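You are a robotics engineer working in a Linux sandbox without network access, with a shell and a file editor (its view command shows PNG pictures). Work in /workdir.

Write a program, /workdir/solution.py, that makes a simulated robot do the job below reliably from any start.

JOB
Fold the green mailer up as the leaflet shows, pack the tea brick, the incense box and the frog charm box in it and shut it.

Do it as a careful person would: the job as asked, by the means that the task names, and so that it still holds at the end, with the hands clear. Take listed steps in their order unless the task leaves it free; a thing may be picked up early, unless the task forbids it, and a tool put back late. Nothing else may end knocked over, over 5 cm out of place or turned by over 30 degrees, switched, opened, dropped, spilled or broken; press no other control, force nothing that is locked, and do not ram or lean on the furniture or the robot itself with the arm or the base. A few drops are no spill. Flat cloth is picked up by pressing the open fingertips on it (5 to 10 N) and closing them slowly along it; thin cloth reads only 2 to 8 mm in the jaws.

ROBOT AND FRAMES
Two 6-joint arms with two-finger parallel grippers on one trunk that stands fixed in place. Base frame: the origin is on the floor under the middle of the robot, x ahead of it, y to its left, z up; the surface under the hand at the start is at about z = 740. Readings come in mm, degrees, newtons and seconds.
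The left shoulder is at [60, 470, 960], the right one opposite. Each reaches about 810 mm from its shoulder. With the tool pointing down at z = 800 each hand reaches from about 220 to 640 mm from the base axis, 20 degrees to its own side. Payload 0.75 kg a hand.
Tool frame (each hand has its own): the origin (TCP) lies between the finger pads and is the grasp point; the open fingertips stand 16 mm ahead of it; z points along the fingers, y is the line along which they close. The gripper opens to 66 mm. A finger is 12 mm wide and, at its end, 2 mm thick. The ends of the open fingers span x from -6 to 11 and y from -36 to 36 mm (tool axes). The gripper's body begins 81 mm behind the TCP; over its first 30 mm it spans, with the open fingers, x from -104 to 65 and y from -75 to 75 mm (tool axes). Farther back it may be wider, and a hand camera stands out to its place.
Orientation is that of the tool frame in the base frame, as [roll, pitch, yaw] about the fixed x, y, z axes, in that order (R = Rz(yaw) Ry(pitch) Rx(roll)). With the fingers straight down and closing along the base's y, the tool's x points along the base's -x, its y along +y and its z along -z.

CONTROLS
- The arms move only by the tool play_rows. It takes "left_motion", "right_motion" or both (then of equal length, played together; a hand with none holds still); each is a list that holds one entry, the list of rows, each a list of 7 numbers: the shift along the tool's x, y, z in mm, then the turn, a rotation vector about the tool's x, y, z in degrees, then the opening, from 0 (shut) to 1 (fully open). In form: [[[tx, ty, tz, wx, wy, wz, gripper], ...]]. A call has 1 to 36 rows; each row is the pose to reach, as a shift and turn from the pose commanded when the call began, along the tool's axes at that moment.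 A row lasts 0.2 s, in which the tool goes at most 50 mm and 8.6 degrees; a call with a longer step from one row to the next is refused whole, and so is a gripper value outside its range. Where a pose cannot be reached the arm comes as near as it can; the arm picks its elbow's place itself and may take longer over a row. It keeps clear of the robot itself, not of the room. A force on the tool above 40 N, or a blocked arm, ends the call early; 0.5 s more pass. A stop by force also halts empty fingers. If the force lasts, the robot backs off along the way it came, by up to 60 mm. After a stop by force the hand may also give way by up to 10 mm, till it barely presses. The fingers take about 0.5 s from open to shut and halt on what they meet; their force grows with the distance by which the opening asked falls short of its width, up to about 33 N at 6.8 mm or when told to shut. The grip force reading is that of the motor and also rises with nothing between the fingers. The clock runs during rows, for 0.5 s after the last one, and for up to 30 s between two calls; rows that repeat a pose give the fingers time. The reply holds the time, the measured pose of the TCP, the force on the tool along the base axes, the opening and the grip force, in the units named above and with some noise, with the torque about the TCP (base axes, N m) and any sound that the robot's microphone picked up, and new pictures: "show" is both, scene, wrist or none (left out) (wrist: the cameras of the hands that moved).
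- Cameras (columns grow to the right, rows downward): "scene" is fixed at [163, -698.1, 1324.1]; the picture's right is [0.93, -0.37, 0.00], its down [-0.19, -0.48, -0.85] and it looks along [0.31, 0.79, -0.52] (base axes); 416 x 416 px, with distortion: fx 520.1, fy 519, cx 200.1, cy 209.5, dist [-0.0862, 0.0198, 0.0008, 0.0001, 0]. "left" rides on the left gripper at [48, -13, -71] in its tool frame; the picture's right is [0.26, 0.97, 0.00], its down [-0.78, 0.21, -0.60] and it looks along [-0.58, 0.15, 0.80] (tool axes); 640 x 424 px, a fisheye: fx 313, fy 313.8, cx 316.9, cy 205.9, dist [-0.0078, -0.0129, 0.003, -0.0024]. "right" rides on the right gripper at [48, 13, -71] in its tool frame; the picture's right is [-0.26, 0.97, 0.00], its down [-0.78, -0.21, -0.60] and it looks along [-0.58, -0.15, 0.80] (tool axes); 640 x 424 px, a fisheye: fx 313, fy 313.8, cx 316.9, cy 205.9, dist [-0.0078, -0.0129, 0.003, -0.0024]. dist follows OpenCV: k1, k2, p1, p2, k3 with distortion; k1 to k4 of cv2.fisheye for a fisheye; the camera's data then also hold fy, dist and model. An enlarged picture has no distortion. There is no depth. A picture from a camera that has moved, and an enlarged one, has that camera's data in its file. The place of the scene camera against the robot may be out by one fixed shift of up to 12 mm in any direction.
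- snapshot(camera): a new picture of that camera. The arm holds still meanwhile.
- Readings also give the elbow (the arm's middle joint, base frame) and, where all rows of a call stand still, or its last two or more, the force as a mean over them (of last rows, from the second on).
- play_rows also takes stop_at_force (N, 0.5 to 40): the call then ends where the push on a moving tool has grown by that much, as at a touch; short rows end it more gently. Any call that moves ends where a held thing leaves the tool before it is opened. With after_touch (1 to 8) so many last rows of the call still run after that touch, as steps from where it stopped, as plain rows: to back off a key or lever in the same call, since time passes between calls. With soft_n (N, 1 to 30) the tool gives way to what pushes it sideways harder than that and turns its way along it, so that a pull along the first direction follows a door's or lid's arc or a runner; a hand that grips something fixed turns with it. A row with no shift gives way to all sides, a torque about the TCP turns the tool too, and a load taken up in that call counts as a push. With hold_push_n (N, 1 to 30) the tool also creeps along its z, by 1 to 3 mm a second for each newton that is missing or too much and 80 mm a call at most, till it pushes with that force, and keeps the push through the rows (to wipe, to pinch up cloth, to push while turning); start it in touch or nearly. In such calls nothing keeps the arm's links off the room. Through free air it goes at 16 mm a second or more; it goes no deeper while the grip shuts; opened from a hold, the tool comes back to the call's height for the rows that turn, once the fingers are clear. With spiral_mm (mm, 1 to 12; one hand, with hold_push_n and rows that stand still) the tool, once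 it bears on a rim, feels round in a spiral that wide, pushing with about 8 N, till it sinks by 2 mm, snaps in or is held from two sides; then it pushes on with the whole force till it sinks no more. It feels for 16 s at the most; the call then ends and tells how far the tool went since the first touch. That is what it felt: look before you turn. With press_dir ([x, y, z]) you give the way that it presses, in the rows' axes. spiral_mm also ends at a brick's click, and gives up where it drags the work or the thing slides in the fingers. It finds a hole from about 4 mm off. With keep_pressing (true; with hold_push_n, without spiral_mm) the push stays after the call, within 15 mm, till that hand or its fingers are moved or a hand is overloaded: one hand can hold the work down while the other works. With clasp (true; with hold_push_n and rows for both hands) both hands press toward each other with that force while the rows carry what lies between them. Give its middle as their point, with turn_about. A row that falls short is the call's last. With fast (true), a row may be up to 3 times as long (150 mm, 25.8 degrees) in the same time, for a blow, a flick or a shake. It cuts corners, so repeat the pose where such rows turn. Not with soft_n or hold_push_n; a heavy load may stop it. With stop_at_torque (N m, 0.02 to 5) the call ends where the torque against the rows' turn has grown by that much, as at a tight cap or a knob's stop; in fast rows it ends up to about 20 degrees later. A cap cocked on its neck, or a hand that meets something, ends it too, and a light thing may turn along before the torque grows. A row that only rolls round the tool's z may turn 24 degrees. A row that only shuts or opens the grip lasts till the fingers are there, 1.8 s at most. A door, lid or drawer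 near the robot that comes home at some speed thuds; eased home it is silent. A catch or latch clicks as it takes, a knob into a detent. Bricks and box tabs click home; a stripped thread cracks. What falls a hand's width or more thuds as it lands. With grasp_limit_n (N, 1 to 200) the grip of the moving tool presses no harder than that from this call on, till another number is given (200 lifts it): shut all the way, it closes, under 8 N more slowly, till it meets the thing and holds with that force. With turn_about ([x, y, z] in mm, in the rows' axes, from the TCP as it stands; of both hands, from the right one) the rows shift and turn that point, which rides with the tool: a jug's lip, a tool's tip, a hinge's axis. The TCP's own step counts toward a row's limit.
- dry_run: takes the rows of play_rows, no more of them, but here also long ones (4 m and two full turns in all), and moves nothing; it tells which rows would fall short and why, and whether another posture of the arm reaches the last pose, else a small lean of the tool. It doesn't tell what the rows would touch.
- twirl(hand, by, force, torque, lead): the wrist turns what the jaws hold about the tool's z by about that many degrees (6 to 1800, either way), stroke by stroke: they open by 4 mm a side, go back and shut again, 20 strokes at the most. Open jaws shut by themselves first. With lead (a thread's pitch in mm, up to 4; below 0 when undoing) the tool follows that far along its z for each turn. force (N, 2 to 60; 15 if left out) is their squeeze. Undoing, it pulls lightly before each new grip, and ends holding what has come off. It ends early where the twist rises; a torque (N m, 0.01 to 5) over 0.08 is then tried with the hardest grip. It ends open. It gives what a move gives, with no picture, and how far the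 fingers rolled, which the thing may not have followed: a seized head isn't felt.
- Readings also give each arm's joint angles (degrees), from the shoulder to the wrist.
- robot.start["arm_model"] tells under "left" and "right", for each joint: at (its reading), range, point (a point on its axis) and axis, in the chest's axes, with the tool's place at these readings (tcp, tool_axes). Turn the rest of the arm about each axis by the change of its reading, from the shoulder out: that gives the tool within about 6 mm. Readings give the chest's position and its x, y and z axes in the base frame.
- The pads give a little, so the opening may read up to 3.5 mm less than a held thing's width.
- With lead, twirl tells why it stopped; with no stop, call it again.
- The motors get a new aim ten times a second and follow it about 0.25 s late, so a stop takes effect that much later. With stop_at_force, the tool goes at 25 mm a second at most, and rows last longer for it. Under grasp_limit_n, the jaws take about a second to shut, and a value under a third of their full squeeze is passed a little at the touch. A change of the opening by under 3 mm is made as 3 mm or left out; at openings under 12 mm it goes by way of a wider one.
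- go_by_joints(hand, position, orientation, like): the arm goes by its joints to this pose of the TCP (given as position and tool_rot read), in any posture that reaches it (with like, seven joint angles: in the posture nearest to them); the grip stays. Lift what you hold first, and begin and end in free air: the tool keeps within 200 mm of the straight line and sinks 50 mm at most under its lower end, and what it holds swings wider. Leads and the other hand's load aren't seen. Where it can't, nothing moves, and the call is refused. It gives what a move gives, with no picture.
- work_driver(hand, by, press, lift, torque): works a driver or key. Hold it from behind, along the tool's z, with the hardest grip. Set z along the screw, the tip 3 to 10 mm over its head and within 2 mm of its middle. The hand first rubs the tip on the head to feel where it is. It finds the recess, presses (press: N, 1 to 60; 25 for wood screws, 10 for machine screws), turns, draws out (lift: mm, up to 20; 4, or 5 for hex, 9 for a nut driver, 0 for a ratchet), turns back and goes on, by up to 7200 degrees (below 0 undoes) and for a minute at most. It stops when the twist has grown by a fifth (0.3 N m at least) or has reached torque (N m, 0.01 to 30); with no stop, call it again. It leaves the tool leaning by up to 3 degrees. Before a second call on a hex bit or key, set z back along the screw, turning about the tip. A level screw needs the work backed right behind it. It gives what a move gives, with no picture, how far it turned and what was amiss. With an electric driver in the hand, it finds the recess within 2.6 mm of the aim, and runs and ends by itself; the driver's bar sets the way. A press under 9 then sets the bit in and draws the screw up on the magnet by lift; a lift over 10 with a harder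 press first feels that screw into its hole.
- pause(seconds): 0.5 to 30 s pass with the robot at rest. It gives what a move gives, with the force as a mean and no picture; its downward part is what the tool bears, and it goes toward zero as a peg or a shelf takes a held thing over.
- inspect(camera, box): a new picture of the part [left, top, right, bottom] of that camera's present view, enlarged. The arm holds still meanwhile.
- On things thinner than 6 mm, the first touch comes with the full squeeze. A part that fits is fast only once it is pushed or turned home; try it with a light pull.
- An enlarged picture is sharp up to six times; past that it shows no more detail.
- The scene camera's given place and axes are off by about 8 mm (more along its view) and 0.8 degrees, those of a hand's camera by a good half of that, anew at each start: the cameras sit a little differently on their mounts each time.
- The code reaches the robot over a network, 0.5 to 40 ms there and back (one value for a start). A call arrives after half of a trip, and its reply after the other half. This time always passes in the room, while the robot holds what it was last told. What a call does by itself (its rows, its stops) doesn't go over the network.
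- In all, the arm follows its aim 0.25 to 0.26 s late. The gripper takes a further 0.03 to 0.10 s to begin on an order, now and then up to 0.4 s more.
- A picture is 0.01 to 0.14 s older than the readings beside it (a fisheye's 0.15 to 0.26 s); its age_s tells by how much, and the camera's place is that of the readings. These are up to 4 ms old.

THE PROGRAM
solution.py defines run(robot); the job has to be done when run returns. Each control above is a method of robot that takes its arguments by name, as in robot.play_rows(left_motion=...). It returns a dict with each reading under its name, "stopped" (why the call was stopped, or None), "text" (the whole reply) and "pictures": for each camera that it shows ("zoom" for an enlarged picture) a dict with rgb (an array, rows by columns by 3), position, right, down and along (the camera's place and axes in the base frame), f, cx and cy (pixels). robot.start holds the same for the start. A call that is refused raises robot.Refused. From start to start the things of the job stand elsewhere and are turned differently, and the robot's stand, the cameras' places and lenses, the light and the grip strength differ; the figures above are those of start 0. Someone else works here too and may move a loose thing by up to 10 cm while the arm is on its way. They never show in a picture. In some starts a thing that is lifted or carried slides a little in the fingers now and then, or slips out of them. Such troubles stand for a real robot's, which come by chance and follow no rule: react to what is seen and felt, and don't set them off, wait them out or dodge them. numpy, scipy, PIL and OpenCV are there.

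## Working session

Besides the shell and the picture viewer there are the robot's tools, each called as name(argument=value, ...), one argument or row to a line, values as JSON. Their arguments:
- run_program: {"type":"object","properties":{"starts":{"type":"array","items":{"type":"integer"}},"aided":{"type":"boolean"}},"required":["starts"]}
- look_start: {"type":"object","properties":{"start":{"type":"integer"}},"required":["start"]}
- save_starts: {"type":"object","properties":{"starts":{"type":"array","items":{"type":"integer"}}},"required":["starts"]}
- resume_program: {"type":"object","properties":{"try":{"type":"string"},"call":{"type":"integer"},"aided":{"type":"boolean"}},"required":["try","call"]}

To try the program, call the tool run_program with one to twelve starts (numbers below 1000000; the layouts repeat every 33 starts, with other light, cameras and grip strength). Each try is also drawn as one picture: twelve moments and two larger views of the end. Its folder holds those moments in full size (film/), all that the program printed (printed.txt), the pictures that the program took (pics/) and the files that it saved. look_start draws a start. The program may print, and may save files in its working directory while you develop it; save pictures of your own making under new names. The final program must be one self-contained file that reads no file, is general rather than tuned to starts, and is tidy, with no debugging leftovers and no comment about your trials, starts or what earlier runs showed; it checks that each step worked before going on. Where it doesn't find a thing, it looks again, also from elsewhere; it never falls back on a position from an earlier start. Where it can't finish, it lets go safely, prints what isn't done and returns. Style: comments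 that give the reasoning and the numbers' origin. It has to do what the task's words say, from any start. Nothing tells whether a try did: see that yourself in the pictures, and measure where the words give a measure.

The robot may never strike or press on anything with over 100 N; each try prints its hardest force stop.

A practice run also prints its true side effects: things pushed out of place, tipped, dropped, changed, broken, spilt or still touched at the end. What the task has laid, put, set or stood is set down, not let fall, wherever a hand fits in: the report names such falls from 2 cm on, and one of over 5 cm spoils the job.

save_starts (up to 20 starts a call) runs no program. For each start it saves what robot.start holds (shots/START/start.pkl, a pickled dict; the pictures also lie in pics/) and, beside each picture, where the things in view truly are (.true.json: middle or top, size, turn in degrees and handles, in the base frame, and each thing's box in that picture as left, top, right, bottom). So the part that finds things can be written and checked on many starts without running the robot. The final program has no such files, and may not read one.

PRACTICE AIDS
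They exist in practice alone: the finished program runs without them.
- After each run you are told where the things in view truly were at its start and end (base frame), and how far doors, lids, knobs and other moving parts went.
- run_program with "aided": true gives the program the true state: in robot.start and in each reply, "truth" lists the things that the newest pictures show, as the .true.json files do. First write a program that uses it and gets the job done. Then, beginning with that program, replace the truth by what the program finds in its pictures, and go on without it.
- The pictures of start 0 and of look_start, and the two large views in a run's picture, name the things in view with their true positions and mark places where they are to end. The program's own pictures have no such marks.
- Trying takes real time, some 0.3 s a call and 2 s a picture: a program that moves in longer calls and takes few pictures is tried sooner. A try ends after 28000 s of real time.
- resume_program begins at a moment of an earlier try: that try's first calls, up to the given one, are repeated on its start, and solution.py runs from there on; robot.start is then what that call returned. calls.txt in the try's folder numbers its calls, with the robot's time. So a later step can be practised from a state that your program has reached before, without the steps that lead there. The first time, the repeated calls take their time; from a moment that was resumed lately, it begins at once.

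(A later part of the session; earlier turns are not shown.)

```bash
cd /workdir/src && cat h_shut.py j_plan.py k_look.py z_dev.py t1.py t2.py t3.py dry.py mk.sh
```

```text
    # -- The lid

    def fold_tuck(self, top):
        """Pinches the tuck flap from the side and rolls it over. A mere push would bend the lid's crease instead."""
        arm, first, rest = self.own, self.fold('tuck'), set_after(top)

        def stroke(look, slant):
            def at(angle, grip=0.):
                pose = Pose((TUCK + 33, 46, CARD / 2), rz(-slant) @ upright(look, 0, 90), grip)
                return self.riding('tuck', pose, {'tuck': angle})
            enter, leave = at(first, .5), at(rest, .5)
            return ([enter.moved(-55 * enter.axes[:, 2]), enter, at(first), at(first)], [at(a) for a in steps(first, top, 5)],
                    [*(at(a) for a in steps(top, rest, 8)), leave, leave, leave.moved(-55 * leave.axes[:, 2])])
        strokes = {(look, 0, slant): stroke(look, slant) for look in (0, 180) for slant in (10, 20, 30)}
        enter, roll, leave = self.choose(arm, strokes, ['tuck'])
        tuck = [self.shaped({'tuck': a}).cloud([name for name in PANELS if name != 'tuck']) for a in (60, 90, top)]
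        self.hold_front(np.vstack([self.sweep(arm, enter + roll + leave), *tuck]), 22, 18)
        self.approach(arm, enter + roll + leave)
        self.go(arm, *enter, speed=10)
        self.peek('pinched')
        self.go(arm, *roll)
        self.peek('rolled')
        self.go(arm, *leave, speed=10)
        self.expect({'tuck': rest})
        self.let_go(self.other)

    def fold_wing(self, top):
        """One finger takes the wing round till it nearly lies on the lid, while the other backs the lid."""
        arm, wing = self.own, ('wing', 1)
        first = self.fold(wing) - 15

        def stroke(look, lean):
            poses = []
            for angle in [first, *steps(first, top, 6)]:
                point = self.spot(wing, vec(LID + 52, WING + np.interp(angle, (40, 120), (46, 36)), -.5), {wing: angle})
                behind = self.spot('lid', vec(LID + 52, 0, -np.interp(angle, (90, 130), (12, .5))))[0]
                axes = rz(np.interp(angle, (0, 80), (-25, 0))) @ upright(look, 0, lean)
                poses.append(finger_at(point, axes, X, np.clip((behind - point[0]) / 66, 0, 1)))
            leave = poses[:-int((top - 65) / 6):-2]
            return [poses[0].moved(-50 * poses[0].axes[:, 2]), *poses], leave + [leave[-1].moved(vec(0, 45, 30))]
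        strokes = {(look, 0, lean): stroke(look, lean) for look in (90, -90) for lean in (50, 60, 70)}
        push, leave = self.choose(arm, strokes, ['lid', wing])
        self.hold_front(self.sweep(arm, push + leave), 26, 18)
        self.approach(arm, push + leave)
        self.go(arm, *push, speed=10)
        self.peek('wing')
        self.go(arm, *leave)
        self.expect({wing: set_after(top)})
        self.let_go(self.other)

    def shut(self):
        """One finger bends the tuck flap in while the other pushes the lid down."""
        arm, lid, first = self.own, self.fold('lid'), self.fold('tuck') - 15

        def stroke(look, aside, y):
            def wedge(lid, tuck):
                shape, lean = {'lid': lid, 'tuck': tuck}, np.interp(lid, (0, 50, 72), (0, -18, -25))
                point = self.spot('tuck', vec(TUCK + np.interp(lid, (50, 72), (34, 22)), y, -.5), shape)
                normal, on_lid = self.placed('lid', shape)[0][:, 2], self.spot('lid', vec(TUCK, y, -.5), shape)
                gap = (on_lid - point) @ normal / (ry(lean)[:, 0] @ normal) + np.interp(tuck, (60, 100), (15, 0))
                push = -UP * np.interp(tuck, (first + 15, first + 40), (0, 2.5))
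                return finger_at(point, ry(lean) @ upright(look, 0, aside), X, np.clip(gap / 66, 0, 1), push)
            poses = [wedge(lid, tuck) for tuck in [first, *steps(first, 118, 6)]]
            poses += [wedge(angle, np.interp(angle, (50, 72), (118, 106))) for angle in steps(lid, 72, 3)]
            last = poses[-1]
            on_lid = self.placed('lid', {'lid': 72})
            point = on_lid[0].T @ (last.at + last.axes[:, 1] * np.sign(last.axes[0, 1]) * 33 * last.grip - on_lid[1])
            press = [finger_at(self.spot('lid', point, {'lid': angle}), ry(np.interp(angle, (72, 78), (-25, 3))) @ upright(look, 0, aside),
                               -X, np.interp(angle, (72, 75, 80), (last.grip, last.grip + .05, 1)), -5 * UP) for angle in steps(72, 90, 1.5)]
            return [poses[0].moved(-50 * poses[0].axes[:, 2]), *poses], press
        strokes = {(look, 0, aside, y): stroke(look, aside, y) for look in (90, -90) for aside in (10, 20, 30) for y in (-30, -10)}
        carry, press = self.choose(arm, strokes, ['lid', 'tuck', 'front'])
        self.pin([(10, -85, 70)], carry + press, [{'lid': a, 'tuck': 115} for a in (30, 60, 90)], 26)
        self.approach(arm, carry + press)
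        self.go(arm, *carry[:-8], speed=10)
        self.peek('carried')
        self.go(arm, *carry[-8:], speed=10)
        self.peek('entered')
        self.go(arm, *press, speed=8)
        self.peek('down')
        for force in (12, 20):
            self.go(arm, *[press[-1].moved(push=-force * UP)] * 2)
        self.peek('pressed')
        self.expect({'lid': 90, 'tuck': 90})
        self.hands_off()

    # -- The steps in their order

    def recover(self):
        """After a step has gone wrong: whatever is carried is set down, and both hands back off."""
        for arm in self.arms.values():
            try:
                if arm.load and arm.gap > 20:
                    self.put_back(arm)
                arm.load = None
                if not np.allclose(arm.goal, self.WATCH, atol=3):
                    self.let_go(arm)
            except Trouble:
                self.anchor(arm)
        self.hands_off()

    def put_back(self, arm):
        """Lowers the item that the arm carries to the table, or to the mailer's floor if it is over that."""
        pose = self.aim(arm)
        if abs(pose.at[0]) < 100 and 45 < abs(pose.at[1]) < 150:
            pose = pose.moved(Y * (170 * np.sign(pose.at[1]) - pose.at[1]))
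        self.go(arm, pose, pose.moved((CARD + 5 - pose.at[2]) * UP), speed=6)
        self.release(arm, 5)

    def achieve(self, what, *stages, tries=3, look=None):
        """Works through the stages (action, test), looking after each action which is the last whose test holds.
        An action is told how often it has been tried."""
        tried = [0] * len(stages)
        while True:
            (look or self.locate)()
            stage = max((k + 1 for k, (_, test) in enumerate(stages) if test()), default=0)
            self.report_stage(what, stage, tried)
            if stage == len(stages):
                return
            if tried[stage] == tries:
                raise Trouble(what)
            try:
                if not look:
                    self.keep_in_place()
                stages[stage][0](tried[stage])
            except Trouble as trouble:
                self.report_trouble(trouble)
                self.recover()
                if look:
                    self.locate()
                    self.find_items()
            tried[stage] += 1

    def bent_by(self, angle, *creases):
        return lambda: self.fold(*creases) >= angle

    def place_blank(self, x, y, yaw):
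        side, self.station = self.side, None
        self.achieve('sliding the mailer into place', (lambda _: self.slide(x, y, yaw), lambda: self.astray(x, y, yaw) < 1),
                     tries=5)
        self.station = x, y, yaw
        self.face(side)

    def astray(self, x, y, yaw):
        return max(norm(self.mailer.origin - (x, y, TABLE)) / 8, abs(wrap(self.mailer.yaw - yaw)) / 3)

    def keep_in_place(self):
        """The strokes leave the arms little to spare, so a mailer that has strayed is brought back."""
        if self.station and self.astray(*self.station) > 2.2:
            self.place_blank(*self.station)

    def make_room(self):
        """The blank is laid aslant, so that both its ends are in reach, and what lies in the way is set aside. If there
        is no place for that yet, there is one once the blank has moved."""
        def bother(slant):
            needed = self.needed_room(slant)
            return abs(wrap(slant[2] - self.mailer.yaw)) / 25 + sum(
                1 if self.free_places(item, needed) else 4 for item in self.items if self.is_in_the_way(item, needed))
        slant = min(SLANT_PLACES, key=bother)
        for _ in range(2):
            needed = self.needed_room(slant)
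            for item in self.items:
                self.achieve(f'setting the {item.name} aside', (lambda _: self.set_aside(item, needed), lambda: not (
                    self.is_in_the_way(item, needed) and self.free_places(item, needed))), look=lambda: None)
            if self.astray(*slant) < 1:
                break
            self.place_blank(*slant)
            self.find_items()
        self.station = slant

    def raise_walls(self):
        """A crease keeps only half of its bend, so each wall is bent nearly flat onto the base."""
        near = -1 if self.mailer.yaw > 0 else 1
        self.face(near)
        self.achieve('lifting the front wall', (lambda n: self.scoop(FRONT_FLAP, 50, [(22, 35)], 12 + 1.5 * n),
                                                self.bent_by(12, 'front')), tries=6)
        self.mark('front1')
        self.face(-near)
        on_lid, on_side = [(160, -10), (150, -10), (140, -10)], [(0, -145), (0, -152)]
        self.achieve('raising the back wall',
                     (lambda n: self.scoop(TUCK_FLAP, 50, on_lid, 10 + 3 * n), self.bent_by(12, 'tuck')),
                     (lambda _: self.lift_by(TUCK_FLAP, 'back', 120, [on_lid, on_side], -12), self.bent_by(40, 'back')),
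                     (lambda _: self.raise_back(), self.bent_by(74, 'back')), tries=4)
        self.mark('back')
        self.place_blank(*SQUARE_PLACE)
        self.mark('square')
        self.achieve('raising the front wall', (lambda _: self.raise_front(), self.bent_by(74, 'front')))

    def fold_ears(self):
        for side, wall in itertools.product((1, -1), ('back', 'front')):
            self.face(side)
            self.achieve('folding the ears in', (lambda _: self.fold_ear(wall, 170), self.bent_by(78, (wall + ' ear', 1))))
        self.mark('ears')

    def make_sides(self):
        self.achieve('standing the back wall up', (lambda _: self.stand_back_wall(), self.bent_by(81, 'back')))
        for side in (1, -1):
            self.face(side)
            self.achieve('raising the side walls and rolling them in',
                         (lambda n: self.scoop(INNER_FLAP, 72, [(12, 10), (6, 0), (6, -20), (0, -20)], 4 + .6 * n),
                          self.bent_by(15, *SIDE_CREASES[1:])),
                         (lambda _: self.lift_by(Flap([('top', 1)], ('inner', 1), (-10, INNER_END)), ('side', 1), 75,
                                                 [BASE_POINTS] * 2, 0), self.bent_by(18, ('side', 1))),
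                         (lambda _: self.roll_side(), lambda: self.side in self.locked and self.fold(*SIDE_CREASES) > 255))
            self.mark(f'side{side}')
        self.hands_off()

    def is_inside(self, item):
        return np.abs(self.local(item)[0][:2] / (WALL, EAR)).max() < 1

    def pack(self):
        self.face(1)
        self.locate()
        self.find_items()
        for item, y, side in zip(self.items, (18, -23, -5), (1, -1, 0)):
            stages = [(lambda _: self.put_in(item, y, 0 if side else 8), lambda: self.is_inside(item))]
            if side:
                stages.append((lambda _: self.push_aside(item, side),
                               lambda: self.is_inside(item) and side * self.local(item)[0][1] + item.size[1] / 2 > 64.5))
            self.achieve(f'packing the {item.name}', *stages, look=lambda: None)
        self.hands_off()

    def close_lid(self):
        self.face(1)
        self.achieve('folding the tuck flap', (lambda n: self.fold_tuck(112 + 8 * n), self.bent_by(45, 'tuck')))
        self.mark('tuck')
        for side in (1, -1):
            self.face(side)
            self.achieve('folding the wings', (lambda n: self.fold_wing(171 + n), self.bent_by(86, ('wing', 1))))
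        self.mark('wings')
        self.face(1)
        self.achieve('shutting the lid', (lambda _: self.shut(), self.bent_by(85, 'lid')))

    # -- Looking

    def locate(self):
        """The free hands step back and look where the mailer is and how it is folded."""
        free = [arm for arm in self.arms.values() if not (arm.push.any() or arm.load)]
        for arm in free:
            self.stand_back(arm)
        if self.stirred:
            self.see_mailer([self.photo(arm) for arm in free])
            self.stirred = False

    def find_items(self):
        for arm in self.arms.values():
            self.swing(arm, vec(*self.SEARCH[0]), 1)
            self.see_items(self.photo(arm))
            self.stand_back(arm)



import pickle, time, traceback
from PIL import Image
np.set_printoptions(precision=1, suppress=True, linewidth=200)
TRUE={'front wall':'front','back wall':'back','lid':'lid','tuck flap':'tuck'}
for _w,_s in(('left',1),('right',-1)):
    for _a,_b in(('front ear','front ear'),('back ear','back ear'),('lid wing','wing'),('outer wall','side'),('wall top','top'),('inner wall','inner')): TRUE[f'{_w} {_a}']=(_b,_s)
def short(k): return k if isinstance(k,str) else ''.join(w[0] for w in k[0].split()).upper()+'-+'[k[1]>0]
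def fm(v,k=0): return ' '.join(f'%.{k}f'%x for x in v)
class Dev(Job):
    def __init__(s,robot):
        super().__init__(robot); s.log=[]; s.T={}; s.n=0; s.k=0; s.off=np.zeros(3); s.t=0
        if 'STATE' in globals():
            st=min(map(pickle.loads,STATE),key=lambda st:sum(norm(a.q-st['arms'][k]['q'])+norm(a.shoulder-st['arms'][k]['shoulder'])+100*abs(st['rest'].get('t',0)-robot.start['time']) for k,a in s.arms.items()))
            for k,a in s.arms.items(): a.__dict__.update(st['arms'][k])
            s.__dict__.update(st['rest']); s.mailer=Mailer(*st['mailer']); s.face(s.side); s.stirred=True
            for i,v in zip(s.items,st.get('items',[])): i.at,i.yaw=v
        s.note(robot.start,'start')
    def say(s,*w):
        with open('trace.txt','a') as f: print(s.n,*[round(x,1) if isinstance(x,float) else x for x in w],file=f)
    def mark(s,name):
        m=s.mailer
        st={'arms':{k:a.__dict__ for k,a in s.arms.items()},'mailer':(m.x,m.y,m.yaw,m.folds),'rest':{k:v for k,v in s.__dict__.items() if k not in('robot','arms','own','other','mailer','log','items')},'items':[(i.at,i.yaw) for i in s.items]}
        pickle.dump(st,open(f'state_{name}.pkl','wb')); open('marks.txt','a').write(f'{name} {s.n}\n'); s.say('== mark',name,'t',s.t)
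    def note(s,r,control):
        for t in r.get('truth') or []: s.T[t['name'].replace('green mailer ','')]=dict(t,n=s.n)
        m=s.mailer; s.t=r.get('time',s.t)
        s.log.append(dict(r,control=control,n=s.n,side=s.side,off=s.off,mailer=m and (m.x,m.y,m.yaw,dict(m.folds)),items=[(i.at,i.yaw) for i in s.items],arm={k:dict(q=a.q,goal=a.goal,gap=a.gap,errors=a.errors,grip=a.grip,sent=a.sent,push=a.push) for k,a in s.arms.items()}))
    def call(s,control,**kw):
        try: r=super().call(control,**kw)
        except s.robot.Refused as e: s.n+=1; s.say('! refused',control,str(e)[:200]); raise
        s.n+=1; s.note(r,control)
        odd=[l for l in r['text'].split('\n') if not l.startswith(('left_','right_','chest','time')) and 'joints allow' not in l and 'stops so far' not in l and l.strip()]
        if odd and control=='play_rows': s.say('!',str(odd)[:250])
        return r
    def true_place(s):
        t=s.T['green mailer']; A=[(0,0)]; B=[t['centre'][:2]]
        for n,xy in(('front wall',(-50.5,0)),('back wall',(50.5,0)),('left outer wall',(0,88.3)),('right outer wall',(0,-88.3))):
            if n in s.T and s.T[n]['n']==t['n']: A.append(xy); B.append(s.T[n]['pivot'][:2])
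        A=np.array(A,float);B=np.array(B,float)
        return least_squares(lambda x:np.r_[(A@rz(x[2])[:2,:2].T+x[:2]-B).ravel(),wrap(x[2]-t['yaw']-90)],[*B[0],wrap(t['yaw']+90)]).x
    def true_folds(s,age=99999): return {k:s.T[n]['now'] for n,k in TRUE.items() if n in s.T and s.T[n]['n']>=s.n-age}
    def tie(s):
        p=s.true_place(); m=s.mailer; d=m.yaw-p[2]; s.off=np.r_[vec(m.x,m.y)-rz(d)[:2,:2]@p[:2],d]; s.say('tie',p,s.off)
    def cheat(s):
        p=s.true_place(); xy=rz(s.off[2])[:2,:2]@p[:2]+s.off[:2]; s.mailer=Mailer(*xy,p[2]+s.off[2],{**s.mailer.folds,**s.true_folds(1)})
    def see_mailer(s,views): s.log[-1]['use']=('mailer',len(views)); s.cheat()
    def peek(s,tag=''):
        if not s.T: return
        t=s.T['green mailer']; F=s.frame.T; a=s.own; o=s.other; p=s.true_place()
        s.say('  ',tag,'at',fm(s.where(a).at),'miss',fm(s.where(a).at-s.aim(a).at,1),'F',fm(F@a.force),'gap',a.gap,'| oF',fm(F@o.force),'| m',fm((*p,t['tilt']),1),s.changes())
    def true_item(s,item):
        t=s.T[item.name]; item.at=np.r_[rz(s.off[2])[:2,:2]@t['centre'][:2]+s.off[:2],t['foot_top_z'][0]]; item.yaw=t['yaw']+s.off[2]; s.things[item.name]=item.cloud()
    def see_items(s,view):
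        s.log[-1]['use']=('items',)
        for i in s.items:
            if i.name in s.T: s.true_item(i)
    def look_at(s,item,arm): s.photo(arm); s.log[-1]['use']=('item',item.name); s.true_item(item)
    def peek_arm(s,a,tag):
        if not s.T: return
        p=s.true_place()
        its=[f"{i.name[:3]} {fm(rz(-p[2])@(vec(*t['centre'])-vec(*p[:2],TABLE)))} {wrap(2*(t['yaw']-p[2]))/2:.0f}/{t['tilt']}" for i in s.items for t in[s.T[i.name]] if t['n']==s.n]
        s.say('  ',tag,'at',fm(s.where(a).at),'miss',fm(s.where(a).at-s.aim(a).at,1),'F',fm(s.frame.T@a.force),'gap',a.gap,'| m',fm(p,1),*its)
    def changes(s):
        seen=s.__dict__.setdefault('seen',{}); new={k:v for k,v in s.true_folds(1).items() if abs(v-seen.get(k,0))>1.5}; seen.update(new)
        return ' '.join(f'{short(k)}={v:.0f}' for k,v in new.items())
    def report(s,*w): s.say('    ',*w)
    def report_stage(s,what,stage,tried):
        m=s.mailer; s.say('#',what,s.side,'stage',stage,tried,'m',fm((m.x,m.y,m.yaw)),s.changes())
    def report_trouble(s,e): s.say('TROUBLE',repr(e)[:200],[f'{f.name}:{f.lineno}' for f in traceback.extract_tb(e.__traceback__)][1:7])
    def save(s):
        pickle.dump(s.log,open('log.pkl','wb'))
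def run(robot):
    b=Dev(robot)
    try: trial(b); print('END',b.n,b.t)
    except Exception as e:
        b.report_trouble(e); print('FAIL',b.n,repr(e)[:200])
    finally: b.save()
def trial(b):
    b.survey(); b.tie()
    for i in b.items: b.true_item(i)
    b.mark('cal')
    for step in(b.make_room,b.raise_walls,b.fold_ears,b.make_sides,b.pack,b.close_lid):
        step(); b.mark(step.__name__)
def trial(b):
    if not b.T and 'STATE' not in globals():
        b.mailer=Mailer(*SQUARE_PLACE,{'front':70,'back':76,'lid':0,'tuck':15,**{(w+' ear',s):92 for w in('front','back') for s in(1,-1)}}); b.station=SQUARE_PLACE
    for step in(b.make_sides,b.pack,b.close_lid)[:3 if b.T else 1]:
        step(); b.mark(step.__name__)
def trial(b):
    b.mailer=Mailer(*SQUARE_PLACE,{'front':90,'back':85,'lid':0,'tuck':15,**{(w+' ear',s):90 for w in('front','back') for s in(1,-1)}}); b.station=SQUARE_PLACE
    cloud=b.mailer.cloud([k for k in PANELS if k not in('lid','tuck',('wing',1))])
    for at,g,ts in (((-12,80,56),.25,[(t,l) for t in(0,-6,-12) for l in(28,35,42)]),((38,85,9),.14,[(t,l) for t in(-30,-38,-44) for l in(0,8)])):
        for t,l in ts:
            p=Pose(at,turn(t*Y)@upright(180,0,l),g); a=b.to_base(p); P=hand_points(*a,g)
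            print(t,l,'lid %.0f deck %.0f low %.0f'%(hand_distance(*a,g,cloud),deck_distance(P),P[-len(BODY_POINTS):,2].min()-TABLE),[(fm(q),round(b.own.ease(q))) for q in b.own.postures(*a)])
# [L=layout] dry.py trial.py : runs a trial without the robot, printing margins per move
import pickle,glob,sys,time,os
open('/workdir/tmp/all%d.py'%os.getpid(),'w').write(src:=''.join(open(f).read() for f in sorted(glob.glob('/workdir/src/[a-s]_*.py'))+['/workdir/src/z_dev.py']+sys.argv[1:2]))
os.rename('/workdir/tmp/all%d.py'%os.getpid(),'/workdir/tmp/all.py')
exec(compile(src,'/workdir/tmp/all.py','exec'))
LAY=pickle.load(open('/workdir/tmp/lay.pkl','rb')); V=int(os.environ.get('V',1))
class Fake:
    start=pickle.load(open('/workdir/shots/14/start.pkl','rb'))
    class Refused(Exception): pass
class Dry(Dev):
    def __init__(s,L):
        super().__init__(Fake); s.T={}; s.lay=LAY[L]; t=s.lay['green mailer']; s.mailer=Mailer(*t['centre'][:2],wrap(t['yaw']+90)); s.acc={}; s.rows=0
        if 'M' in os.environ: s.mailer=Mailer(*eval(os.environ['M']))
        for a in s.arms.values(): a.goal=a.q=a.sent=s.PARK.copy()
    def call(s,c,**k):
        for a in s.arms.values():
            a.q=a.goal.copy(); a.force=-a.push; a.gap=a.grip*66 or (s.want if k.get('grasp_limit_n')==8 or a.load else 55 if k.get('grasp_limit_n',9)<=3 else 0)
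        s.clicks+=1; s.t+=.5+.2*max([len(v[0]) for n,v in k.items() if n.endswith('motion')]+[0]); s.n+=1
        return {'stopped':None,'text':''}
    def photo(s,a): pass
    def by_joints(s,a,q): a.goal=a.q=a.sent=q.copy()
    def play(s,tr,**o):
        for a,rows in tr.items():
            ot=s.arms[-a.sign]; O=hand_points(*ot.pose(ot.goal),ot.grip)
            for q,g,_ in rows:
                p,R=a.pose(q); P=hand_points(p,R,g)
                v=[a.ease(q),deck_distance(P),hand_distance(p,R,g,O) if len(tr)==1 else 60,P[-len(BODY_POINTS):,2].min()-TABLE,leaflet_distance(P),np.abs(P[P[:,2]<TABLE+45,1]).max(initial=0)*-1]
                s.acc[a.name]=np.minimum(s.acc.get(a.name,[999]*6),v)
        super().play(tr,**o)
    def say(s,*w):
        if V or w[0] in('TROUBLE',) or str(w[1:2])=="('aside',)": print(*[round(x,1) if isinstance(x,float) else x for x in w])
    def report_stage(s,what,stage,tried):
        if s.acc: s.say('      ease/deck/hand/table/leaf/low y',*[f"{h} {v.round().astype(int)}" for h,v in s.acc.items()]); s.acc={}
        s.say('#',what,s.side,stage,tried,'t',s.t)
    def see_mailer(s,v): pass
    def see_items(s,v): pass
    def mark(s,n): pass
    def look_at(s,i,a): s.want=i.size[1]; s.things[i.name]=i.cloud()
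    def drag(s,i): a=i.at; super().drag(i); print('drag',i.name,fm(i.at[:2]-a[:2]))
    def true_item(s,i):
        t=s.lay[i.name]; i.at,i.yaw=vec(*t['centre'][:2],TABLE),t['yaw']; s.things[i.name]=i.cloud()
    def tie(s): pass
    def survey(s): pass
for L in eval(os.environ.get('L','22')+','):
    t=time.time(); b=Dry(L)
    try: trial(b); r='ok'
    except Trouble as e: b.report_trouble(e); r='FAIL'
    print('layout',L,r,'cpu %.0f'%(time.time()-t),'sim %.0f'%b.t,'calls',b.n,flush=True)
#!/bin/bash
# mk.sh trial.py  (ST=run/name embeds the marked states of those runs);  mk.sh alone builds the final program
cd /workdir/src; cat [a-s]_*.py > ../solution.py
if [ -n "$1" ]; then
  if [ -n "$ST" ]; then python3 - >> ../solution.py <<PY
import glob,sys,os
run,name='$ST'.split('/')
if name[0]=='@':
    import pickle
    for r in run.split(','):
      for d in glob.glob(f'/workdir/runs/{r}*'):
        L=pickle.load(open(d+'/log.pkl','rb')); n=int(name[1:]); e=[x for x in L if x['n']==n][0]
        st=pickle.load(open((glob.glob(d+'/state_*.pkl') or [os.environ['BASE']])[0],'rb'))
        for k in(1,-1): st['arms'][k].update(e['arm'][k])
        st['mailer']=e['mailer']; st['rest'].update(n=n,side=e['side'],T={},seen={}); pickle.dump(st,open(f'{d}/state_{name}.pkl','wb')); open(d+'/marks.txt','a').write(f'{name} {n}\\n')
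F=[f for r in run.split(',') for f in sorted(glob.glob(f'/workdir/runs/{r}*/state_{name}.pkl'))]
print('STATE=',[open(f,'rb').read() for f in F])
for f in F: d=os.path.dirname(f); print(os.path.basename(d),[l.strip() for l in open(d+'/marks.txt') if l.split()[0]==name],file=sys.stderr)
PY
  fi
  cat z_dev.py "$@" >> ../solution.py
fi
python3 -m py_compile ../solution.py
```

```bash
cd /workdir/src && cat i_pack.py d_see.py
```

```text
    # -- The three small boxes

    LEAN = 13  # of the hand in the mailer: its camera then misses the lid, and its fingers the front wall, by 5 mm
    LEANS = (LEAN, 0, 26)  # on the open table

    def holding(self, at, yaw, lean=LEAN, grip=0.):
        """The hand on an item whose underside's middle is `at`. It holds it 4 mm behind the middle, 5 mm up."""
        return Pose(at + rz(yaw) @ vec(4, 0, 5), rz(yaw) @ upright(180, -lean), grip)

    def local(self, item):
        return self.frame.T @ (item.at - self.mailer.origin), item.yaw - self.mailer.yaw

    def carries(self, item, to, yaws, leans):
        """The best way to take the item to a place, at one of the yaws: room, arm, and poses from above the item
        to above the place. It is carried low, so that it cannot fall far."""
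        at, yaw = self.local(item)
        cloud, best, low = self.standing([item.name]), (0, None, None), 24 * UP
        for arm, lean, first in itertools.product(self.arms.values(), leans, (yaw, yaw + 180)):
            grasp = self.holding(at, first, lean, (item.size[1] + 20) / 66)
            enter = [grasp.moved(80 * UP), grasp, grasp]
            room = min(self.clearance(arm, enter, cloud), 30) - abs(lean - self.LEAN) / 6
            room += np.clip(clutter_distance(hand_points(*self.to_base(grasp), 1)) / 20, -4, 0)
            if room <= max(best[0], 13):
                continue
            for last, order in itertools.product(yaws, (1, 3, 1 / 3)):
                short = wrap(last - first)
                for spin in (short, short - 360 * np.sign(short)):
                    way = [self.holding(at + k * (to - at) + low, first + k ** order * spin, lean, item.size[1] / 66)
                           for k in np.linspace(0, 1, 13 + int(abs(spin) / 8))]
                    if room - abs(spin) / 90 > best[0]:
                        score = min(room, self.clearance(arm, enter + way, cloud)) - abs(spin) / 90
                        best = max(best, (score, arm, enter + way), key=lambda option: option[0])
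        return best

    def drag(self, item):
        """Draws an item that lies too far off for a grip nearer, with a fingertip on its top."""
        at, _ = self.local(item)
        arm = self.arms[1 if item.at[1] > 0 else -1]
        cloud = np.vstack([self.mailer.cloud(), *(points for name, points in self.things.items() if name != item.name)])
        around = KDTree(cloud[cloud[:, 2] < TABLE + 25, :2])

        def merit(step):
            room = min(around.query((item.cloud() + k * step)[:, :2])[0].min() for k in (.3, .65, 1))
            return 5 * min(room, 14) - norm((item.at + step - (450, 300 * arm.sign, TABLE)))
        step = self.frame.T @ max((length * rz(way)[:, 0] for way in range(90, 271, 15) for length in (35, 65)), key=merit)
        top, back = at + item.size[2] * UP, self.frame.T @ (arm.shoulder - item.at)

        def stroke(look, lean):
            pose = Pose(top, rz(atan2(back[1], back[0])) @ upright(look, lean))
            return [pose.moved(50 * UP), pose.moved(10 * UP), pose], [pose.moved(step), pose.moved(step + 50 * UP)]
        strokes = {(look, lean): stroke(look, lean) for look in range(0, 360, 45) for lean in (15, 25, 35, 45, 55)}
        down, away = self.choose(arm, strokes, [item.name])
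        self.approach(arm, down + away)
        self.go(arm, down[1])
        self.go(arm, down[2], down[2].moved(push=-7 * UP), speed=2)
        self.go(arm, away[0].moved(push=-7 * UP + step / 35), speed=6)
        self.peek_arm(arm, 'dragged')
        self.lift_off(arm, 50 * UP)
        item.at = item.at + self.frame @ step
        self.things[item.name] = item.cloud()
        self.find_items()

    def pick(self, item, to, yaws, leans):
        """Takes the item up and carries it to just above a place; returns the arm that holds it."""
        for _ in range(6):
            room, arm, poses = self.carries(item, to, yaws, leans)
            self.report('carry', item.name, arm and arm.name, room)
            if room < 13:
                self.drag(item)
                continue
            self.stand_back(self.arms[-arm.sign])
            self.approach(arm, poses)
            was = item.at, item.yaw
            self.look_at(item, arm)
            if norm(item.at - was[0]) < 2 and abs(wrap(2 * (item.yaw - was[1]))) < 6:
                break
        else:
            raise Trouble(f'the {item.name} cannot be gripped')
        grasp = poses[1]
        self.go(arm, grasp.moved(20 * UP))
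        self.go(arm, grasp, speed=5)
        self.go(arm, *[grasp.moved(grip=0)] * 6, grasp_limit_n=8)
        self.peek_arm(arm, 'gripped')
        if abs(arm.gap - item.size[1]) > 6:
            raise Trouble(f'the {item.name} is not in the jaws')
        arm.load = item
        del self.things[item.name]
        self.go(arm, *(pose.moved(grip=0) for pose in poses[3:]), slips=False)
        self.peek_arm(arm, 'carried')
        return arm

    def release(self, arm, spare):
        """Opens the jaws by so many mm and goes up."""
        item, pose = arm.load, self.aim(arm).moved(grip=min((arm.gap + spare) / 66, 1))
        arm.load, heading = None, atan2(*(self.frame @ pose.axes[:, 1])[1::-1]) - 90
        item.at, item.yaw = self.mailer.origin + self.frame @ (pose.at * (1, 1, 0)) - 4 * rz(heading)[:, 0], heading
        self.go(arm, pose, pose, grasp_limit_n=200)
        self.go(arm, pose.moved(20 * UP), pose.moved(85 * UP), speed=8)
        self.things[item.name] = item.cloud()

    def move(self, item, to, yaw):
        arm = self.pick(item, to, (yaw, yaw + 180), self.LEANS)
        self.go(arm, self.aim(arm).moved(-24 * UP), speed=4, slips=False)
        self.release(arm, 18)
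        self.look_at(item, arm)

    def needed_room(self, slant):
        """Points of the table that the blank will pass over, or on which the fingers will work."""
        now, slant = vec(self.mailer.x, self.mailer.y, self.mailer.yaw), vec(*slant)
        square, shares = vec(*SQUARE_PLACE), np.linspace(0, 1, 9)
        clouds = [Mailer(*now + k * (slant - now)).cloud() for k in shares]
        clouds += [Mailer(*slant + k * (square - slant), {'back': 90}).cloud() for k in shares]
        clouds.append(block_points(vec(-145, -50, 0), vec(305, 50, 1)) @ rz(slant[2]).T + (*slant[:2], TABLE))
        clouds.append(block_points(vec(-60, -370, 0), vec(40, 370, 1)) + (*square[:2], TABLE))
        cloud = np.vstack(clouds)
        return KDTree(cloud[cloud[:, 2] < TABLE + 25, :2])

    def is_in_the_way(self, item, needed):
        return needed.query(item.cloud()[:, :2])[0].min() < 9

    def free_places(self, item, needed):
        """Places (point, yaw) on the item's side of the work where it is out of the way, the best first."""
        others = KDTree(np.vstack([points for name, points in self.things.items() if name != item.name])[:, :2])
        moved, options = Item(item.name, *item.size), []
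        for x, y, moved.yaw in itertools.product(range(290, 571, 10), range(-320, 341, 10), range(0, 180, 45)):
            # Behind the left end of the work stands a tall cover, which the hand has to miss.
            if y * item.at[1] > 0 and abs(y) > 150 and (x < 420 or -320 < y < 260):
                moved.at = vec(x, y, TABLE)
                points = moved.cloud()[:, :2]
                room = min(needed.query(points)[0].min(), others.query(points)[0].min() - 10,
                           points[:, 0].min() - TABLE_EDGE + 8, 610 - points[:, 0].max(), 28)
                if room > 13:
                    options.append((room - norm(moved.at - item.at) / 40, moved.at, moved.yaw))
        return [option[1:] for option in sorted(options, key=lambda option: -option[0])]

    def set_aside(self, item, needed):
        self.hands_off()
        self.face(1)
        for at, yaw in self.free_places(item, needed)[:60:6]:
            to, yaw = self.frame.T @ (at - self.mailer.origin), yaw - self.mailer.yaw
            if self.carries(item, to, (yaw, yaw + 180), self.LEANS)[0] > 13:
                self.report('aside', item.name, at, yaw + self.mailer.yaw)
                return self.move(item, to, yaw)
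        self.drag(item)

    def put_in(self, item, y, height):
        """Sets the item down in the mailer, its long side along x."""
        self.hands_off()
        side = 1 if item.at[1] > 0 else -1
        beside = vec(-15, 270 * side, 0)
        if self.carries(item, beside, [0], [self.LEAN])[0] < 16:
            self.report('aside', 'regrip', item.name)
            self.move(item, beside, 0)  # to be gripped anew, the way that the mailer takes it
        arm = self.pick(item, beside, [0], [self.LEAN])
        self.locate()
        place = self.holding(vec(4, y, CARD + height), 0)
        self.go(arm, self.holding(vec(-15, 170 * side, 40), 0), self.holding(vec(-15, 150 * side, 84), 0),
                self.holding(vec(-5, y, 84), 0), self.holding(vec(4, y, 80), 0), slips=False)
        self.peek_arm(arm, 'over')
        self.go(arm, place.moved(22 * UP), speed=10, slips=False)
        self.go(arm, place, speed=4)
        self.peek_arm(arm, 'down')
        self.release(arm, 3.5 if height else 5)
        self.look_at(item, arm)
        self.peek_arm(arm, 'left')

    def push_aside(self, item, side):
        """The fingers are 27 mm thick at the rim, so they can set a thing down only near the middle. The shut jaws,
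        leaning away from it, then push it toward its side, but leave 12 mm there for the lid's wing."""
        self.hands_off()
        arm, (at, _) = self.arms[-side], self.local(item)
        axes, half = turn(side * 15 * X) @ upright(180, -self.LEAN), item.size[1] / 2
        first = Pose((at[0] + 2, at[1] - side * (half + 11), CARD + 4), axes)
        last = Pose((at[0] + 2, side * (67.5 - 2 * half - 5.5), CARD + 4), axes)
        stroke = [first.moved(85 * UP), first.moved(25 * UP), first, last]
        self.approach(arm, stroke)
        self.go(arm, stroke[1])
        self.go(arm, first, last, speed=4)
        self.peek_arm(arm, 'pushed')
        back = last.moved(-6 * side * Y)
        self.go(arm, back, back.moved(25 * UP), speed=6)
        self.go(arm, back.moved(60 * UP), self.holding(vec(4, 0, 85), 0, grip=1))
        item.at = self.mailer.origin + self.frame @ vec(at[0], side * (67.5 - half), CARD)
        self.look_at(item, arm)
        self.peek_arm(arm, 'left')

# ---------------------------------------------------------------------------------------------------------------
# Seeing the mailer

def project(picture, points):
    """Pixels of points given in the base frame."""
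    offset = np.atleast_2d(points) - picture['position']
    x, y, z = (offset @ picture[k] for k in ('right', 'down', 'along'))
    k = picture.get('dist')
    if picture.get('model') == 'fisheye':
        radius = np.hypot(x, y) + 1e-9
        angle = np.arctan2(radius, z)
        inner = np.minimum(angle, 1.3) ** 2  # the lens's polynomial means nothing outside the picture
        scale = angle * (1 + inner * (k[0] + inner * (k[1] + inner * (k[2] + inner * k[3])))) / radius
        u, v = x * scale, y * scale
    else:
        u, v = x / np.maximum(z, 1), y / np.maximum(z, 1)
        if k is not None:
            square = np.minimum(u * u + v * v, 1)
            scale = 1 + square * (k[0] + square * k[1])
            u, v = u * scale, v * scale
    return np.c_[picture['f'] * u + picture['cx'], picture.get('fy', picture['f']) * v + picture['cy']]


def developed(picture):
    """The picture with two more layers: how green and how bright each pixel is."""
    rgb = cv2.GaussianBlur(picture['rgb'].astype(np.float32), (0, 0), .7) + 6
    return dict(picture, green=2 * rgb[..., 1] / (rgb[..., 0] + rgb[..., 2]) - 1, bright=rgb.mean(2))


def sample(layer, pixels, outside=-1.):
    pixels = pixels.astype(np.float32)
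    rows = pixels.reshape(-1, 1, 2) if pixels.ndim == 2 else pixels
    found = cv2.remap(layer, rows[..., 0], rows[..., 1], cv2.INTER_LINEAR, borderValue=outside)
    return found.reshape(pixels.shape[:-1])


def shifted(picture, change):
    spin = turn(change[3:])
    return dict(picture, position=picture['position'] + change[:3],
                **{k: spin @ picture[k] for k in ('right', 'down', 'along')})


def search_blank(pictures, cell=4):
    """The flat blank's rough place: the best match of its shape with the green seen on the table."""
    x, y = np.meshgrid(np.arange(-200, 960, cell), np.arange(-640, 640, cell), indexing='ij')
    ground = np.stack([x, y, np.full(x.shape, TABLE + CARD)], -1).reshape(-1, 3)
    votes = np.zeros(x.shape, np.float32)
    for picture in pictures:
        pixels = project(picture, ground).reshape(*x.shape, 2)
        green, bright = sample(picture['green'], pixels), sample(picture['bright'], pixels)
        votes += np.where(green > .25, 1, np.where(bright > 90, -1, 0))  # the dark arms tell nothing
    votes = np.clip(votes / 2, -1, 1)
    half, best = 320 // cell, (-1e9,)
    for yaw in range(-180, 180, 3):
        shape = np.zeros((2 * half + 1,) * 2, np.float32)
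        for panel in PANELS.values():
            cv2.fillPoly(shape, [np.int32((panel[3] @ rz(yaw).T)[:, 1::-1] / cell + half + .5)], 1)
        shape = 2 * shape - cv2.dilate(shape, np.ones((13, 13)))
        _, score, _, (column, row) = cv2.minMaxLoc(cv2.matchTemplate(votes, shape, cv2.TM_CCORR) / np.abs(shape).sum())
        best = max(best, (score, x[row + half, 0], y[0, column + half], yaw))
    return Mailer(*map(float, best[1:])), best[0]


def edge_samples(outline, spacing=3):
    """Points along a panel's edges, and the edges' directions."""
    found = []
    for a, b in zip(outline, np.roll(outline, -1, 0)):
        length = norm(b - a)
        if length > 6:
            along = (b - a) / length
            found += [(a + s * along, along) for s in np.linspace(2, length - 2, int(length / spacing))]
    return np.array(found)


PANEL_EDGES = {name: edge_samples(panel[3]) for name, panel in PANELS.items()}


def skyline(picture, mailer):
    """Where the model's green meets the background: panels, points on the flat blank, pixels, outward normals."""
    mask = np.zeros(picture['green'].shape, np.float32)
    names, flat, pixels, normals = [], [], [], []
    placed = mailer.placements()
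    for name in PANELS:
        axes, shift = placed[name]
        face = UP * CARD / 2 * np.sign((picture['position'] - shift) @ axes[:, 2] - CARD / 2)
        points, along = PANEL_EDGES[name][:, 0] + face, PANEL_EDGES[name][:, 1]
        at, ahead, outside = (project(picture, (points + step) @ axes.T + shift)
                              for step in (0, along, np.cross(along, UP)))
        cv2.fillPoly(mask, [np.int32(at * 8)], 1, shift=3)
        normal = (ahead - at)[:, ::-1] * [1, -1]
        normal *= (np.sign(((outside - at) * normal).sum(1)) / (np.linalg.norm(normal, axis=1) + 1e-9))[:, None]
        names += [list(PANELS).index(name)] * len(at)
        flat.append(points), pixels.append(at), normals.append(normal)
    flat, pixels, normals = map(np.vstack, (flat, pixels, normals))
    across = sample(mask, pixels[:, None] + normals[:, None] * vec(-4, 2.5, 5, 8)[:, None])
    keep = (across[:, 0] > .5) & (np.abs(across[:, 1:]).max(1) < .1)
    return np.array(names)[keep], flat[keep], pixels[keep], normals[keep]


def match_skyline(picture, mailer, span):
    """Pairs points of the model's skyline with the nearest step from green to table within `span` pixels."""
    names, flat, pixels, normals = skyline(picture, mailer)
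    is_green = picture['green'] > .25
    if not len(names) or is_green.sum() < 200:
        return names[:0], flat[:0], pixels[:0], normals[:0]
    level, light = np.median(picture['green'][is_green]), np.median(picture['bright'][is_green])
    walk = np.arange(-span - 3, span + 3.1, .5)
    line = pixels[:, None] + normals[:, None] * walk[:, None]
    green, bright = sample(picture['green'], line) / level, sample(picture['bright'], line) / light
    # Half the card's greenness marks the edge; 3 pixels on it must be neither green nor the dark of a hand.
    step = ((green[:, 6:-7] > .5) & (green[:, 7:-6] <= .5) & (green[:, :-13] > .7) & (green[:, 13:] < .3)
            & (bright[:, 13:] > .8))
    nearest = np.where(step, np.abs(walk[6:-7]), 1e9).argmin(1)
    rows = np.arange(len(names))
    before, after = green[rows, nearest + 6], green[rows, nearest + 7]
    found = pixels + normals * (walk[nearest + 6] + .5 * (before - .5) / np.maximum(before - after, 1e-6))[:, None]
    keep = step.any(1)
    return names[keep], flat[keep], found[keep], normals[keep]


def edge_misses(picture, mailer, matches):
    names, flat, found, normals = matches
    placed = mailer.placements()
    axes, shift = (np.array([placed[name][k] for name in PANELS])[names] for k in (0, 1))
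    return ((project(picture, np.einsum('nij,nj->ni', axes, flat) + shift) - found) * normals).sum(1)


def robust_fit(misses, first, span):
    return least_squares(misses, first, loss='soft_l1' if span > 8 else 'cauchy', f_scale=max(.7, span / 6))


def fit_camera(picture, mailer, spans):
    """The picture with its camera moved so that the model lies on the blank, or None if it won't."""
    change = np.zeros(6)
    for span in spans:
        matches = match_skyline(shifted(picture, change), mailer, span)
        if len(matches[0]) < 80:
            return None
        fit = robust_fit(lambda c: np.r_[edge_misses(shifted(picture, c), mailer, matches), c[:3] / 30, c[3:] / 8],
                         change, span)
        change = fit.x
    return shifted(picture, change) if np.median(np.abs(fit.fun)) < .4 else None


def fit_arms(views, mailer):
    """Finds the arms' errors and the blank's place from views (arm, joints, picture); returns the place and how
    many views of the worse arm agree with it."""
    arms = list({arm.name: arm for arm, _, _ in views}.values())
    # How large each error may be: the wrist sags most, and the foot is tied loosely since only the gap between
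    # the two arms matters.
    spread = np.tile([.5, .5, .5, 1.5, 3, .5, 8, 3, 2, 3, 3, 3, .5, .5, .5], len(arms))
    for spans in ((40, 25, 15, 8, 5, 3), (20, 10, 5, 3, 3)):
        fitted = [(arm, q, picture, fit_camera(arm.camera(picture, q), mailer, spans)) for arm, q, picture in views]
        fitted = [view for view in fitted if view[3]]

        def misses(values):
            errors = dict(zip(arms, values[3:].reshape(-1, 15)))
            spin, origin = rz(values[2] - mailer.yaw), vec(*values[:2], TABLE)
            found = []
            for arm, q, picture, seen in fitted:
                camera = arm.camera(picture, q, errors[arm])
                found += [camera['position'] - origin - spin @ (seen['position'] - mailer.origin),
                          120 * sum(np.cross(spin @ seen[k], camera[k]) for k in ('right', 'down', 'along'))]
            return np.r_[np.ravel(found), values[3:] / spread]

        first = np.r_[mailer.x, mailer.y, mailer.yaw, np.ravel([arm.errors for arm in arms])]
        fit = least_squares(misses, first, loss='soft_l1')
        for arm, errors in zip(arms, fit.x[3:].reshape(-1, 15)):
            arm.errors = errors
        mailer = Mailer(*fit.x[:3])
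    agree = np.abs(fit.fun[:6 * len(fitted)]).reshape(-1, 6).max(1) < 4
    return mailer, min(sum(ok and view[0] is arm for ok, view in zip(agree, fitted)) for arm in arms)
```

```bash
cd /workdir && diff dev/src_081/g_fold.py src/g_fold.py; diff dev/src_081/j_plan.py src/j_plan.py; diff dev/src_081/c_card.py src/c_card.py; cat dev/tr.sh dev/v.sh
```

```text
200c200,201
<         self.go(arm, *[start.moved(push=-10 * UP - 3 * way * k) for k in (0, 0, 0, .5, 1, 1, 1)], grasp_limit_n=3)
---
>         touch = min(3, .4 * preload)
>         self.go(arm, *[start.moved(push=-10 * UP - touch * way * k) for k in (0, 0, 0, .5, 1, 1, 1)], grasp_limit_n=touch)
206c207
<         self.go(arm, *[start.moved(push=-10 * UP - preload * way * k) for k in (.5, .75, 1, 1)], grasp_limit_n=.6 * preload)
---
>         self.go(arm, *[start.moved(push=-10 * UP - preload * way * k) for k in (.5, .75, 1, 1)], grasp_limit_n=.5 * preload)
210c211
<         self.go(arm, *(start.moved(rise(a), push=min((a - first) / 4, 2.5) * flap.along(a + 90) - preload * flap.along(a))
---
>         self.go(arm, *(start.moved(rise(a), push=min((a - first) / 4, preload / 5) * flap.along(a + 90) - preload * flap.along(.6 * a))
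251c252
<         self.expect(dict.fromkeys(flap.creases, 85 if forces else 78))
---
>         self.expect(dict.fromkeys(flap.creases, 85))
285c286
<         self.expect({**dict.fromkeys(flap.creases, 15), crease: set_after(top)})
---
>         self.expect({**dict.fromkeys(flap.creases, set_after(80)), crease: set_after(top)})
371,385d371
<     def iron_strokes(self):
<         """Poses of the shut hand that push the side wall up by its inner wall, and iron its top flat with the
<         fingers' flank. Without that the whole bend may go into the second crease, and the tab would stay too high."""
<         # The finger first rises with the cut edge, which would jam on it, then stays low till the inner wall stands.
<         path = [(238, 60, 42), (238, 7, 42), (215, 7, 42), (196, 25, 42)]
<         for side in np.linspace(0, 90, 19):
<             point = self.spot(('inner', 1), vec(0, INNER + 22, -1.5), zip(SIDE_CREASES, (side, 10, 75 - side / 6)))
<             path.append((*point[1:], np.interp(side, (10, 70), (42, 62))))
< 
<         def stroke(look, heading, x):
<             return [[Pose((x, y, z), rz(heading) @ upright(look, 0, lean)) for y, z, lean in path + [(60, 76, 62)]]]
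<         strokes = {(look, 0, heading, x): stroke(look, heading, x)
<                    for look in (180, 90, -90) for heading in (0, -12, -24) for x in (-10, -25)}
<         return self.choose(self.own, strokes, ['front', ('front ear', 1), ('back ear', 1), *SIDE_CREASES])[0]
< 
387,394c373,379
<         """Poses in which the inner finger pushes the side up, close to its top, and then takes the inner wall down
<         into the box, while the outer finger comes in behind the side wall."""
<         def pose(side, curl):
<             reach = np.interp(curl, (100, 115, 140, 180), (18, 36, 40, 44))
<             lean = np.interp(side + curl, (110, 185, 200, 230), (10, 20, 20, 0))
<             point = self.spot(('inner', 1), vec(0, INNER + reach, -1.5), zip(SIDE_CREASES, (side, curl / 2, curl / 2)))
<             outside = SIDE + np.interp(curl, (100, 115), (50, 3))
<             grip = min((outside - point[1]) / cos(lean) / 66, 1) if curl > 100 else 1
---
>         """Poses in which a finger stands the side up, and those in which the inner finger then takes the inner wall
>         down into the box while the outer one comes in behind the side wall."""
>         def pose(side, curl, reach, clear):
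>             top, lean = min(.9 * curl, 80), np.interp(side + curl, (90, 140, 195, 235), (10, 20, 20, 0))
>             point = self.spot(('inner', 1), vec(0, INNER + reach, -1.5), zip(SIDE_CREASES, (side, top, curl - top)))
>             outside = self.spot(('side', 1), vec(0, TOP, -clear), {('side', 1): side})
>             grip = np.clip((outside - point)[1] / cos(lean) / 66, 0, 1)
396,420c381,394
<         poses = [pose(side, min(side + 50, 100)) for side in np.linspace(25, 90, 14)]
<         poses += [pose(90, curl) for curl in (*steps(100, 115, 2.5), *steps(115, 176, 5))]
<         return [poses[0].moved(vec(0, 15, 50)), *poses]
< 
<     def hold_for_side(self):
<         if self.other.push.any() and self.aim(self.other).at[2] > 30:
<             return
<         self.hands_off()
<         self.locate()
<         roll = self.roll_strokes()
<         strokes = self.iron_strokes(), roll + [roll[-1].moved(90 * UP, grip=.5)]
<         self.hold_front(np.vstack([self.sweep(self.own, stroke) for stroke in strokes]))
< 
<     def iron_side(self):
<         self.hold_for_side()
<         arm, rise = self.own, self.iron_strokes()
<         self.approach(arm, rise)
<         self.go(arm, *rise[:-1], speed=10)
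<         self.peek('stop')
<         self.go(arm, rise[-1], speed=4)
<         for push in ((0, -5, -8), (0, -8, -16), (0, -6, -24)):
<             self.go(arm, *[rise[-1].moved(vec(0, -2, -3), push=push)] * 2)
<         self.peek('ironed')
<         self.go(arm, rise[-1], rise[-2], *rise[-4:-12:-2], rise[-12].moved(vec(0, 25, 40)))
<         self.expect(dict(zip(SIDE_CREASES, (47, 45, 40))))
---
>         first, curl = self.fold(('side', 1)) - 5, self.fold(*SIDE_CREASES[1:])
>         sides = [first, *steps(first, 90, 5)]
>         if curl < 75:
>             # The push is close to the fold, where it bends the fold least. It begins with the flank on the panel's end.
>             rise = [pose(a, np.interp(a, (first, 70), (curl, 62)), 10, 12) for a in sides]
>             rise = [rise[0].moved(vec(0, 42, 75)), rise[0].moved(vec(0, 42, 0)), *rise]
>             rise += [pose(90, 62 + 16 * k, 10 + 10 * k, 12) for k in (.3, .7, 1)] + [pose(90, 80, 22, c) for c in (8, 4, 1.5)]
>             curl = 80
>         else:
>             # An inner wall that already points down would jam on the ears, so the outer finger does the lifting.
>             folds = [self.spot(('side', 1), vec(0, TOP - np.interp(a, (55, 90), (2, 12)), -1.5), {('side', 1): a}) for a in sides]
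>             rise, curl = [finger_at(fold, pose(90, 90, 0, 0).axes, -Y) for fold in folds], 100
>             rise = [rise[0].moved(vec(0, 14, 50)), rise[0].moved(12 * Y), *rise]
>         return rise, [pose(90, a, np.interp(a, (80, 115, 180), (22, 36, 44)), 1.5) for a in steps(curl, 176, 5)]
424,427c398,406
<         self.hold_for_side()
<         arm, roll, clicks = self.own, self.roll_strokes(), self.clicks
<         self.approach(arm, roll)
<         self.go(arm, *roll[:15], speed=10)
---
>         arm, clicks = self.own, self.clicks
>         if not self.other.push.any() or self.aim(self.other).at[2] < 30:
>             self.hands_off()
>             self.locate()
>             rise, roll = self.roll_strokes()
>             self.hold_front(self.sweep(arm, rise + roll + [roll[-1].moved(90 * UP, grip=.5)]), force=14)
>         rise, roll = self.roll_strokes()
>         self.approach(arm, rise + roll)
>         self.go(arm, *rise[:-6], speed=10)
429,430c408,412
<         self.go(arm, *roll[15:], speed=10)
<         self.peek('over')
---
>         self.go(arm, *rise[-6:], speed=10)
>         self.peek('caught')
>         for k in range(0, len(roll), 6):
>             self.go(arm, *roll[k:k + 6], speed=10)
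>             self.peek('over')
89,90c89,90
<         self.achieve('lifting the front wall', (lambda n: self.scoop(FRONT_FLAP, 45, [(22, 35)], 10 + 3 * n),
<                                                 self.bent_by(12, 'front')), tries=4)
---
>         self.achieve('lifting the front wall', (lambda n: self.scoop(FRONT_FLAP, 50, [(22, 35)], 12 + 1.5 * n),
>                                                 self.bent_by(12, 'front')), tries=6)
108,109d107
<         if self.fold('back') < 75:
<             self.achieve('standing the back wall up', (lambda _: self.stand_back_wall(), self.bent_by(70, 'back')))
111a110
>         self.achieve('standing the back wall up', (lambda _: self.stand_back_wall(), self.bent_by(81, 'back')))
115c114
<                          (lambda n: self.scoop(INNER_FLAP, 70, [(12, 10), (6, 0), (6, -20), (0, -20)], 9 + 2 * n),
---
>                          (lambda n: self.scoop(INNER_FLAP, 72, [(12, 10), (6, 0), (6, -20), (0, -20)], 4 + .6 * n),
117c116
<                          (lambda _: self.lift_by(Flap(SIDE_CREASES[1:], ('inner', 1), (-10, INNER_END)), ('side', 1), 65,
---
>                          (lambda _: self.lift_by(Flap([('top', 1)], ('inner', 1), (-10, INNER_END)), ('side', 1), 75,
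119d117
<                          (lambda _: self.iron_side(), lambda: self.fold(('side', 1)) > 35 and self.fold(('top', 1)) > 33),
125c125
< INNER_FLAP = Flap(SIDE_CREASES[1:], ('inner', 1), (22, INNER_END))
---
> INNER_FLAP = Flap([('top', 1)], ('inner', 1), (22, INNER_END))
#!/bin/bash
# tr.sh run_start [pattern]: compact trace
sed -E 's/ \| m [-0-9.]+ [-0-9.]+ [-0-9.]+ 0\.0/ |/; s/raising the side walls and rolling them in/sides/' /workdir/runs/$1/trace.txt | grep -vE "stops so far|  press \[|choose|  pin \[" | grep -E "${2:-.}" | cut -c1-${W:-170}
#!/bin/bash
# v.sh cols width pattern : sheet of the newest run's saved views
d=$(ls -d /workdir/runs/* | tail -1); [ -n "$RUN" ] && d=$(ls -d /workdir/runs/$RUN*|tail -1); cols=$1; w=$2; shift 2
f=""; for p in "$@"; do f="$f $(ls $d/$p)"; done
python3 /workdir/dev/sheet.py $cols $w $f
```

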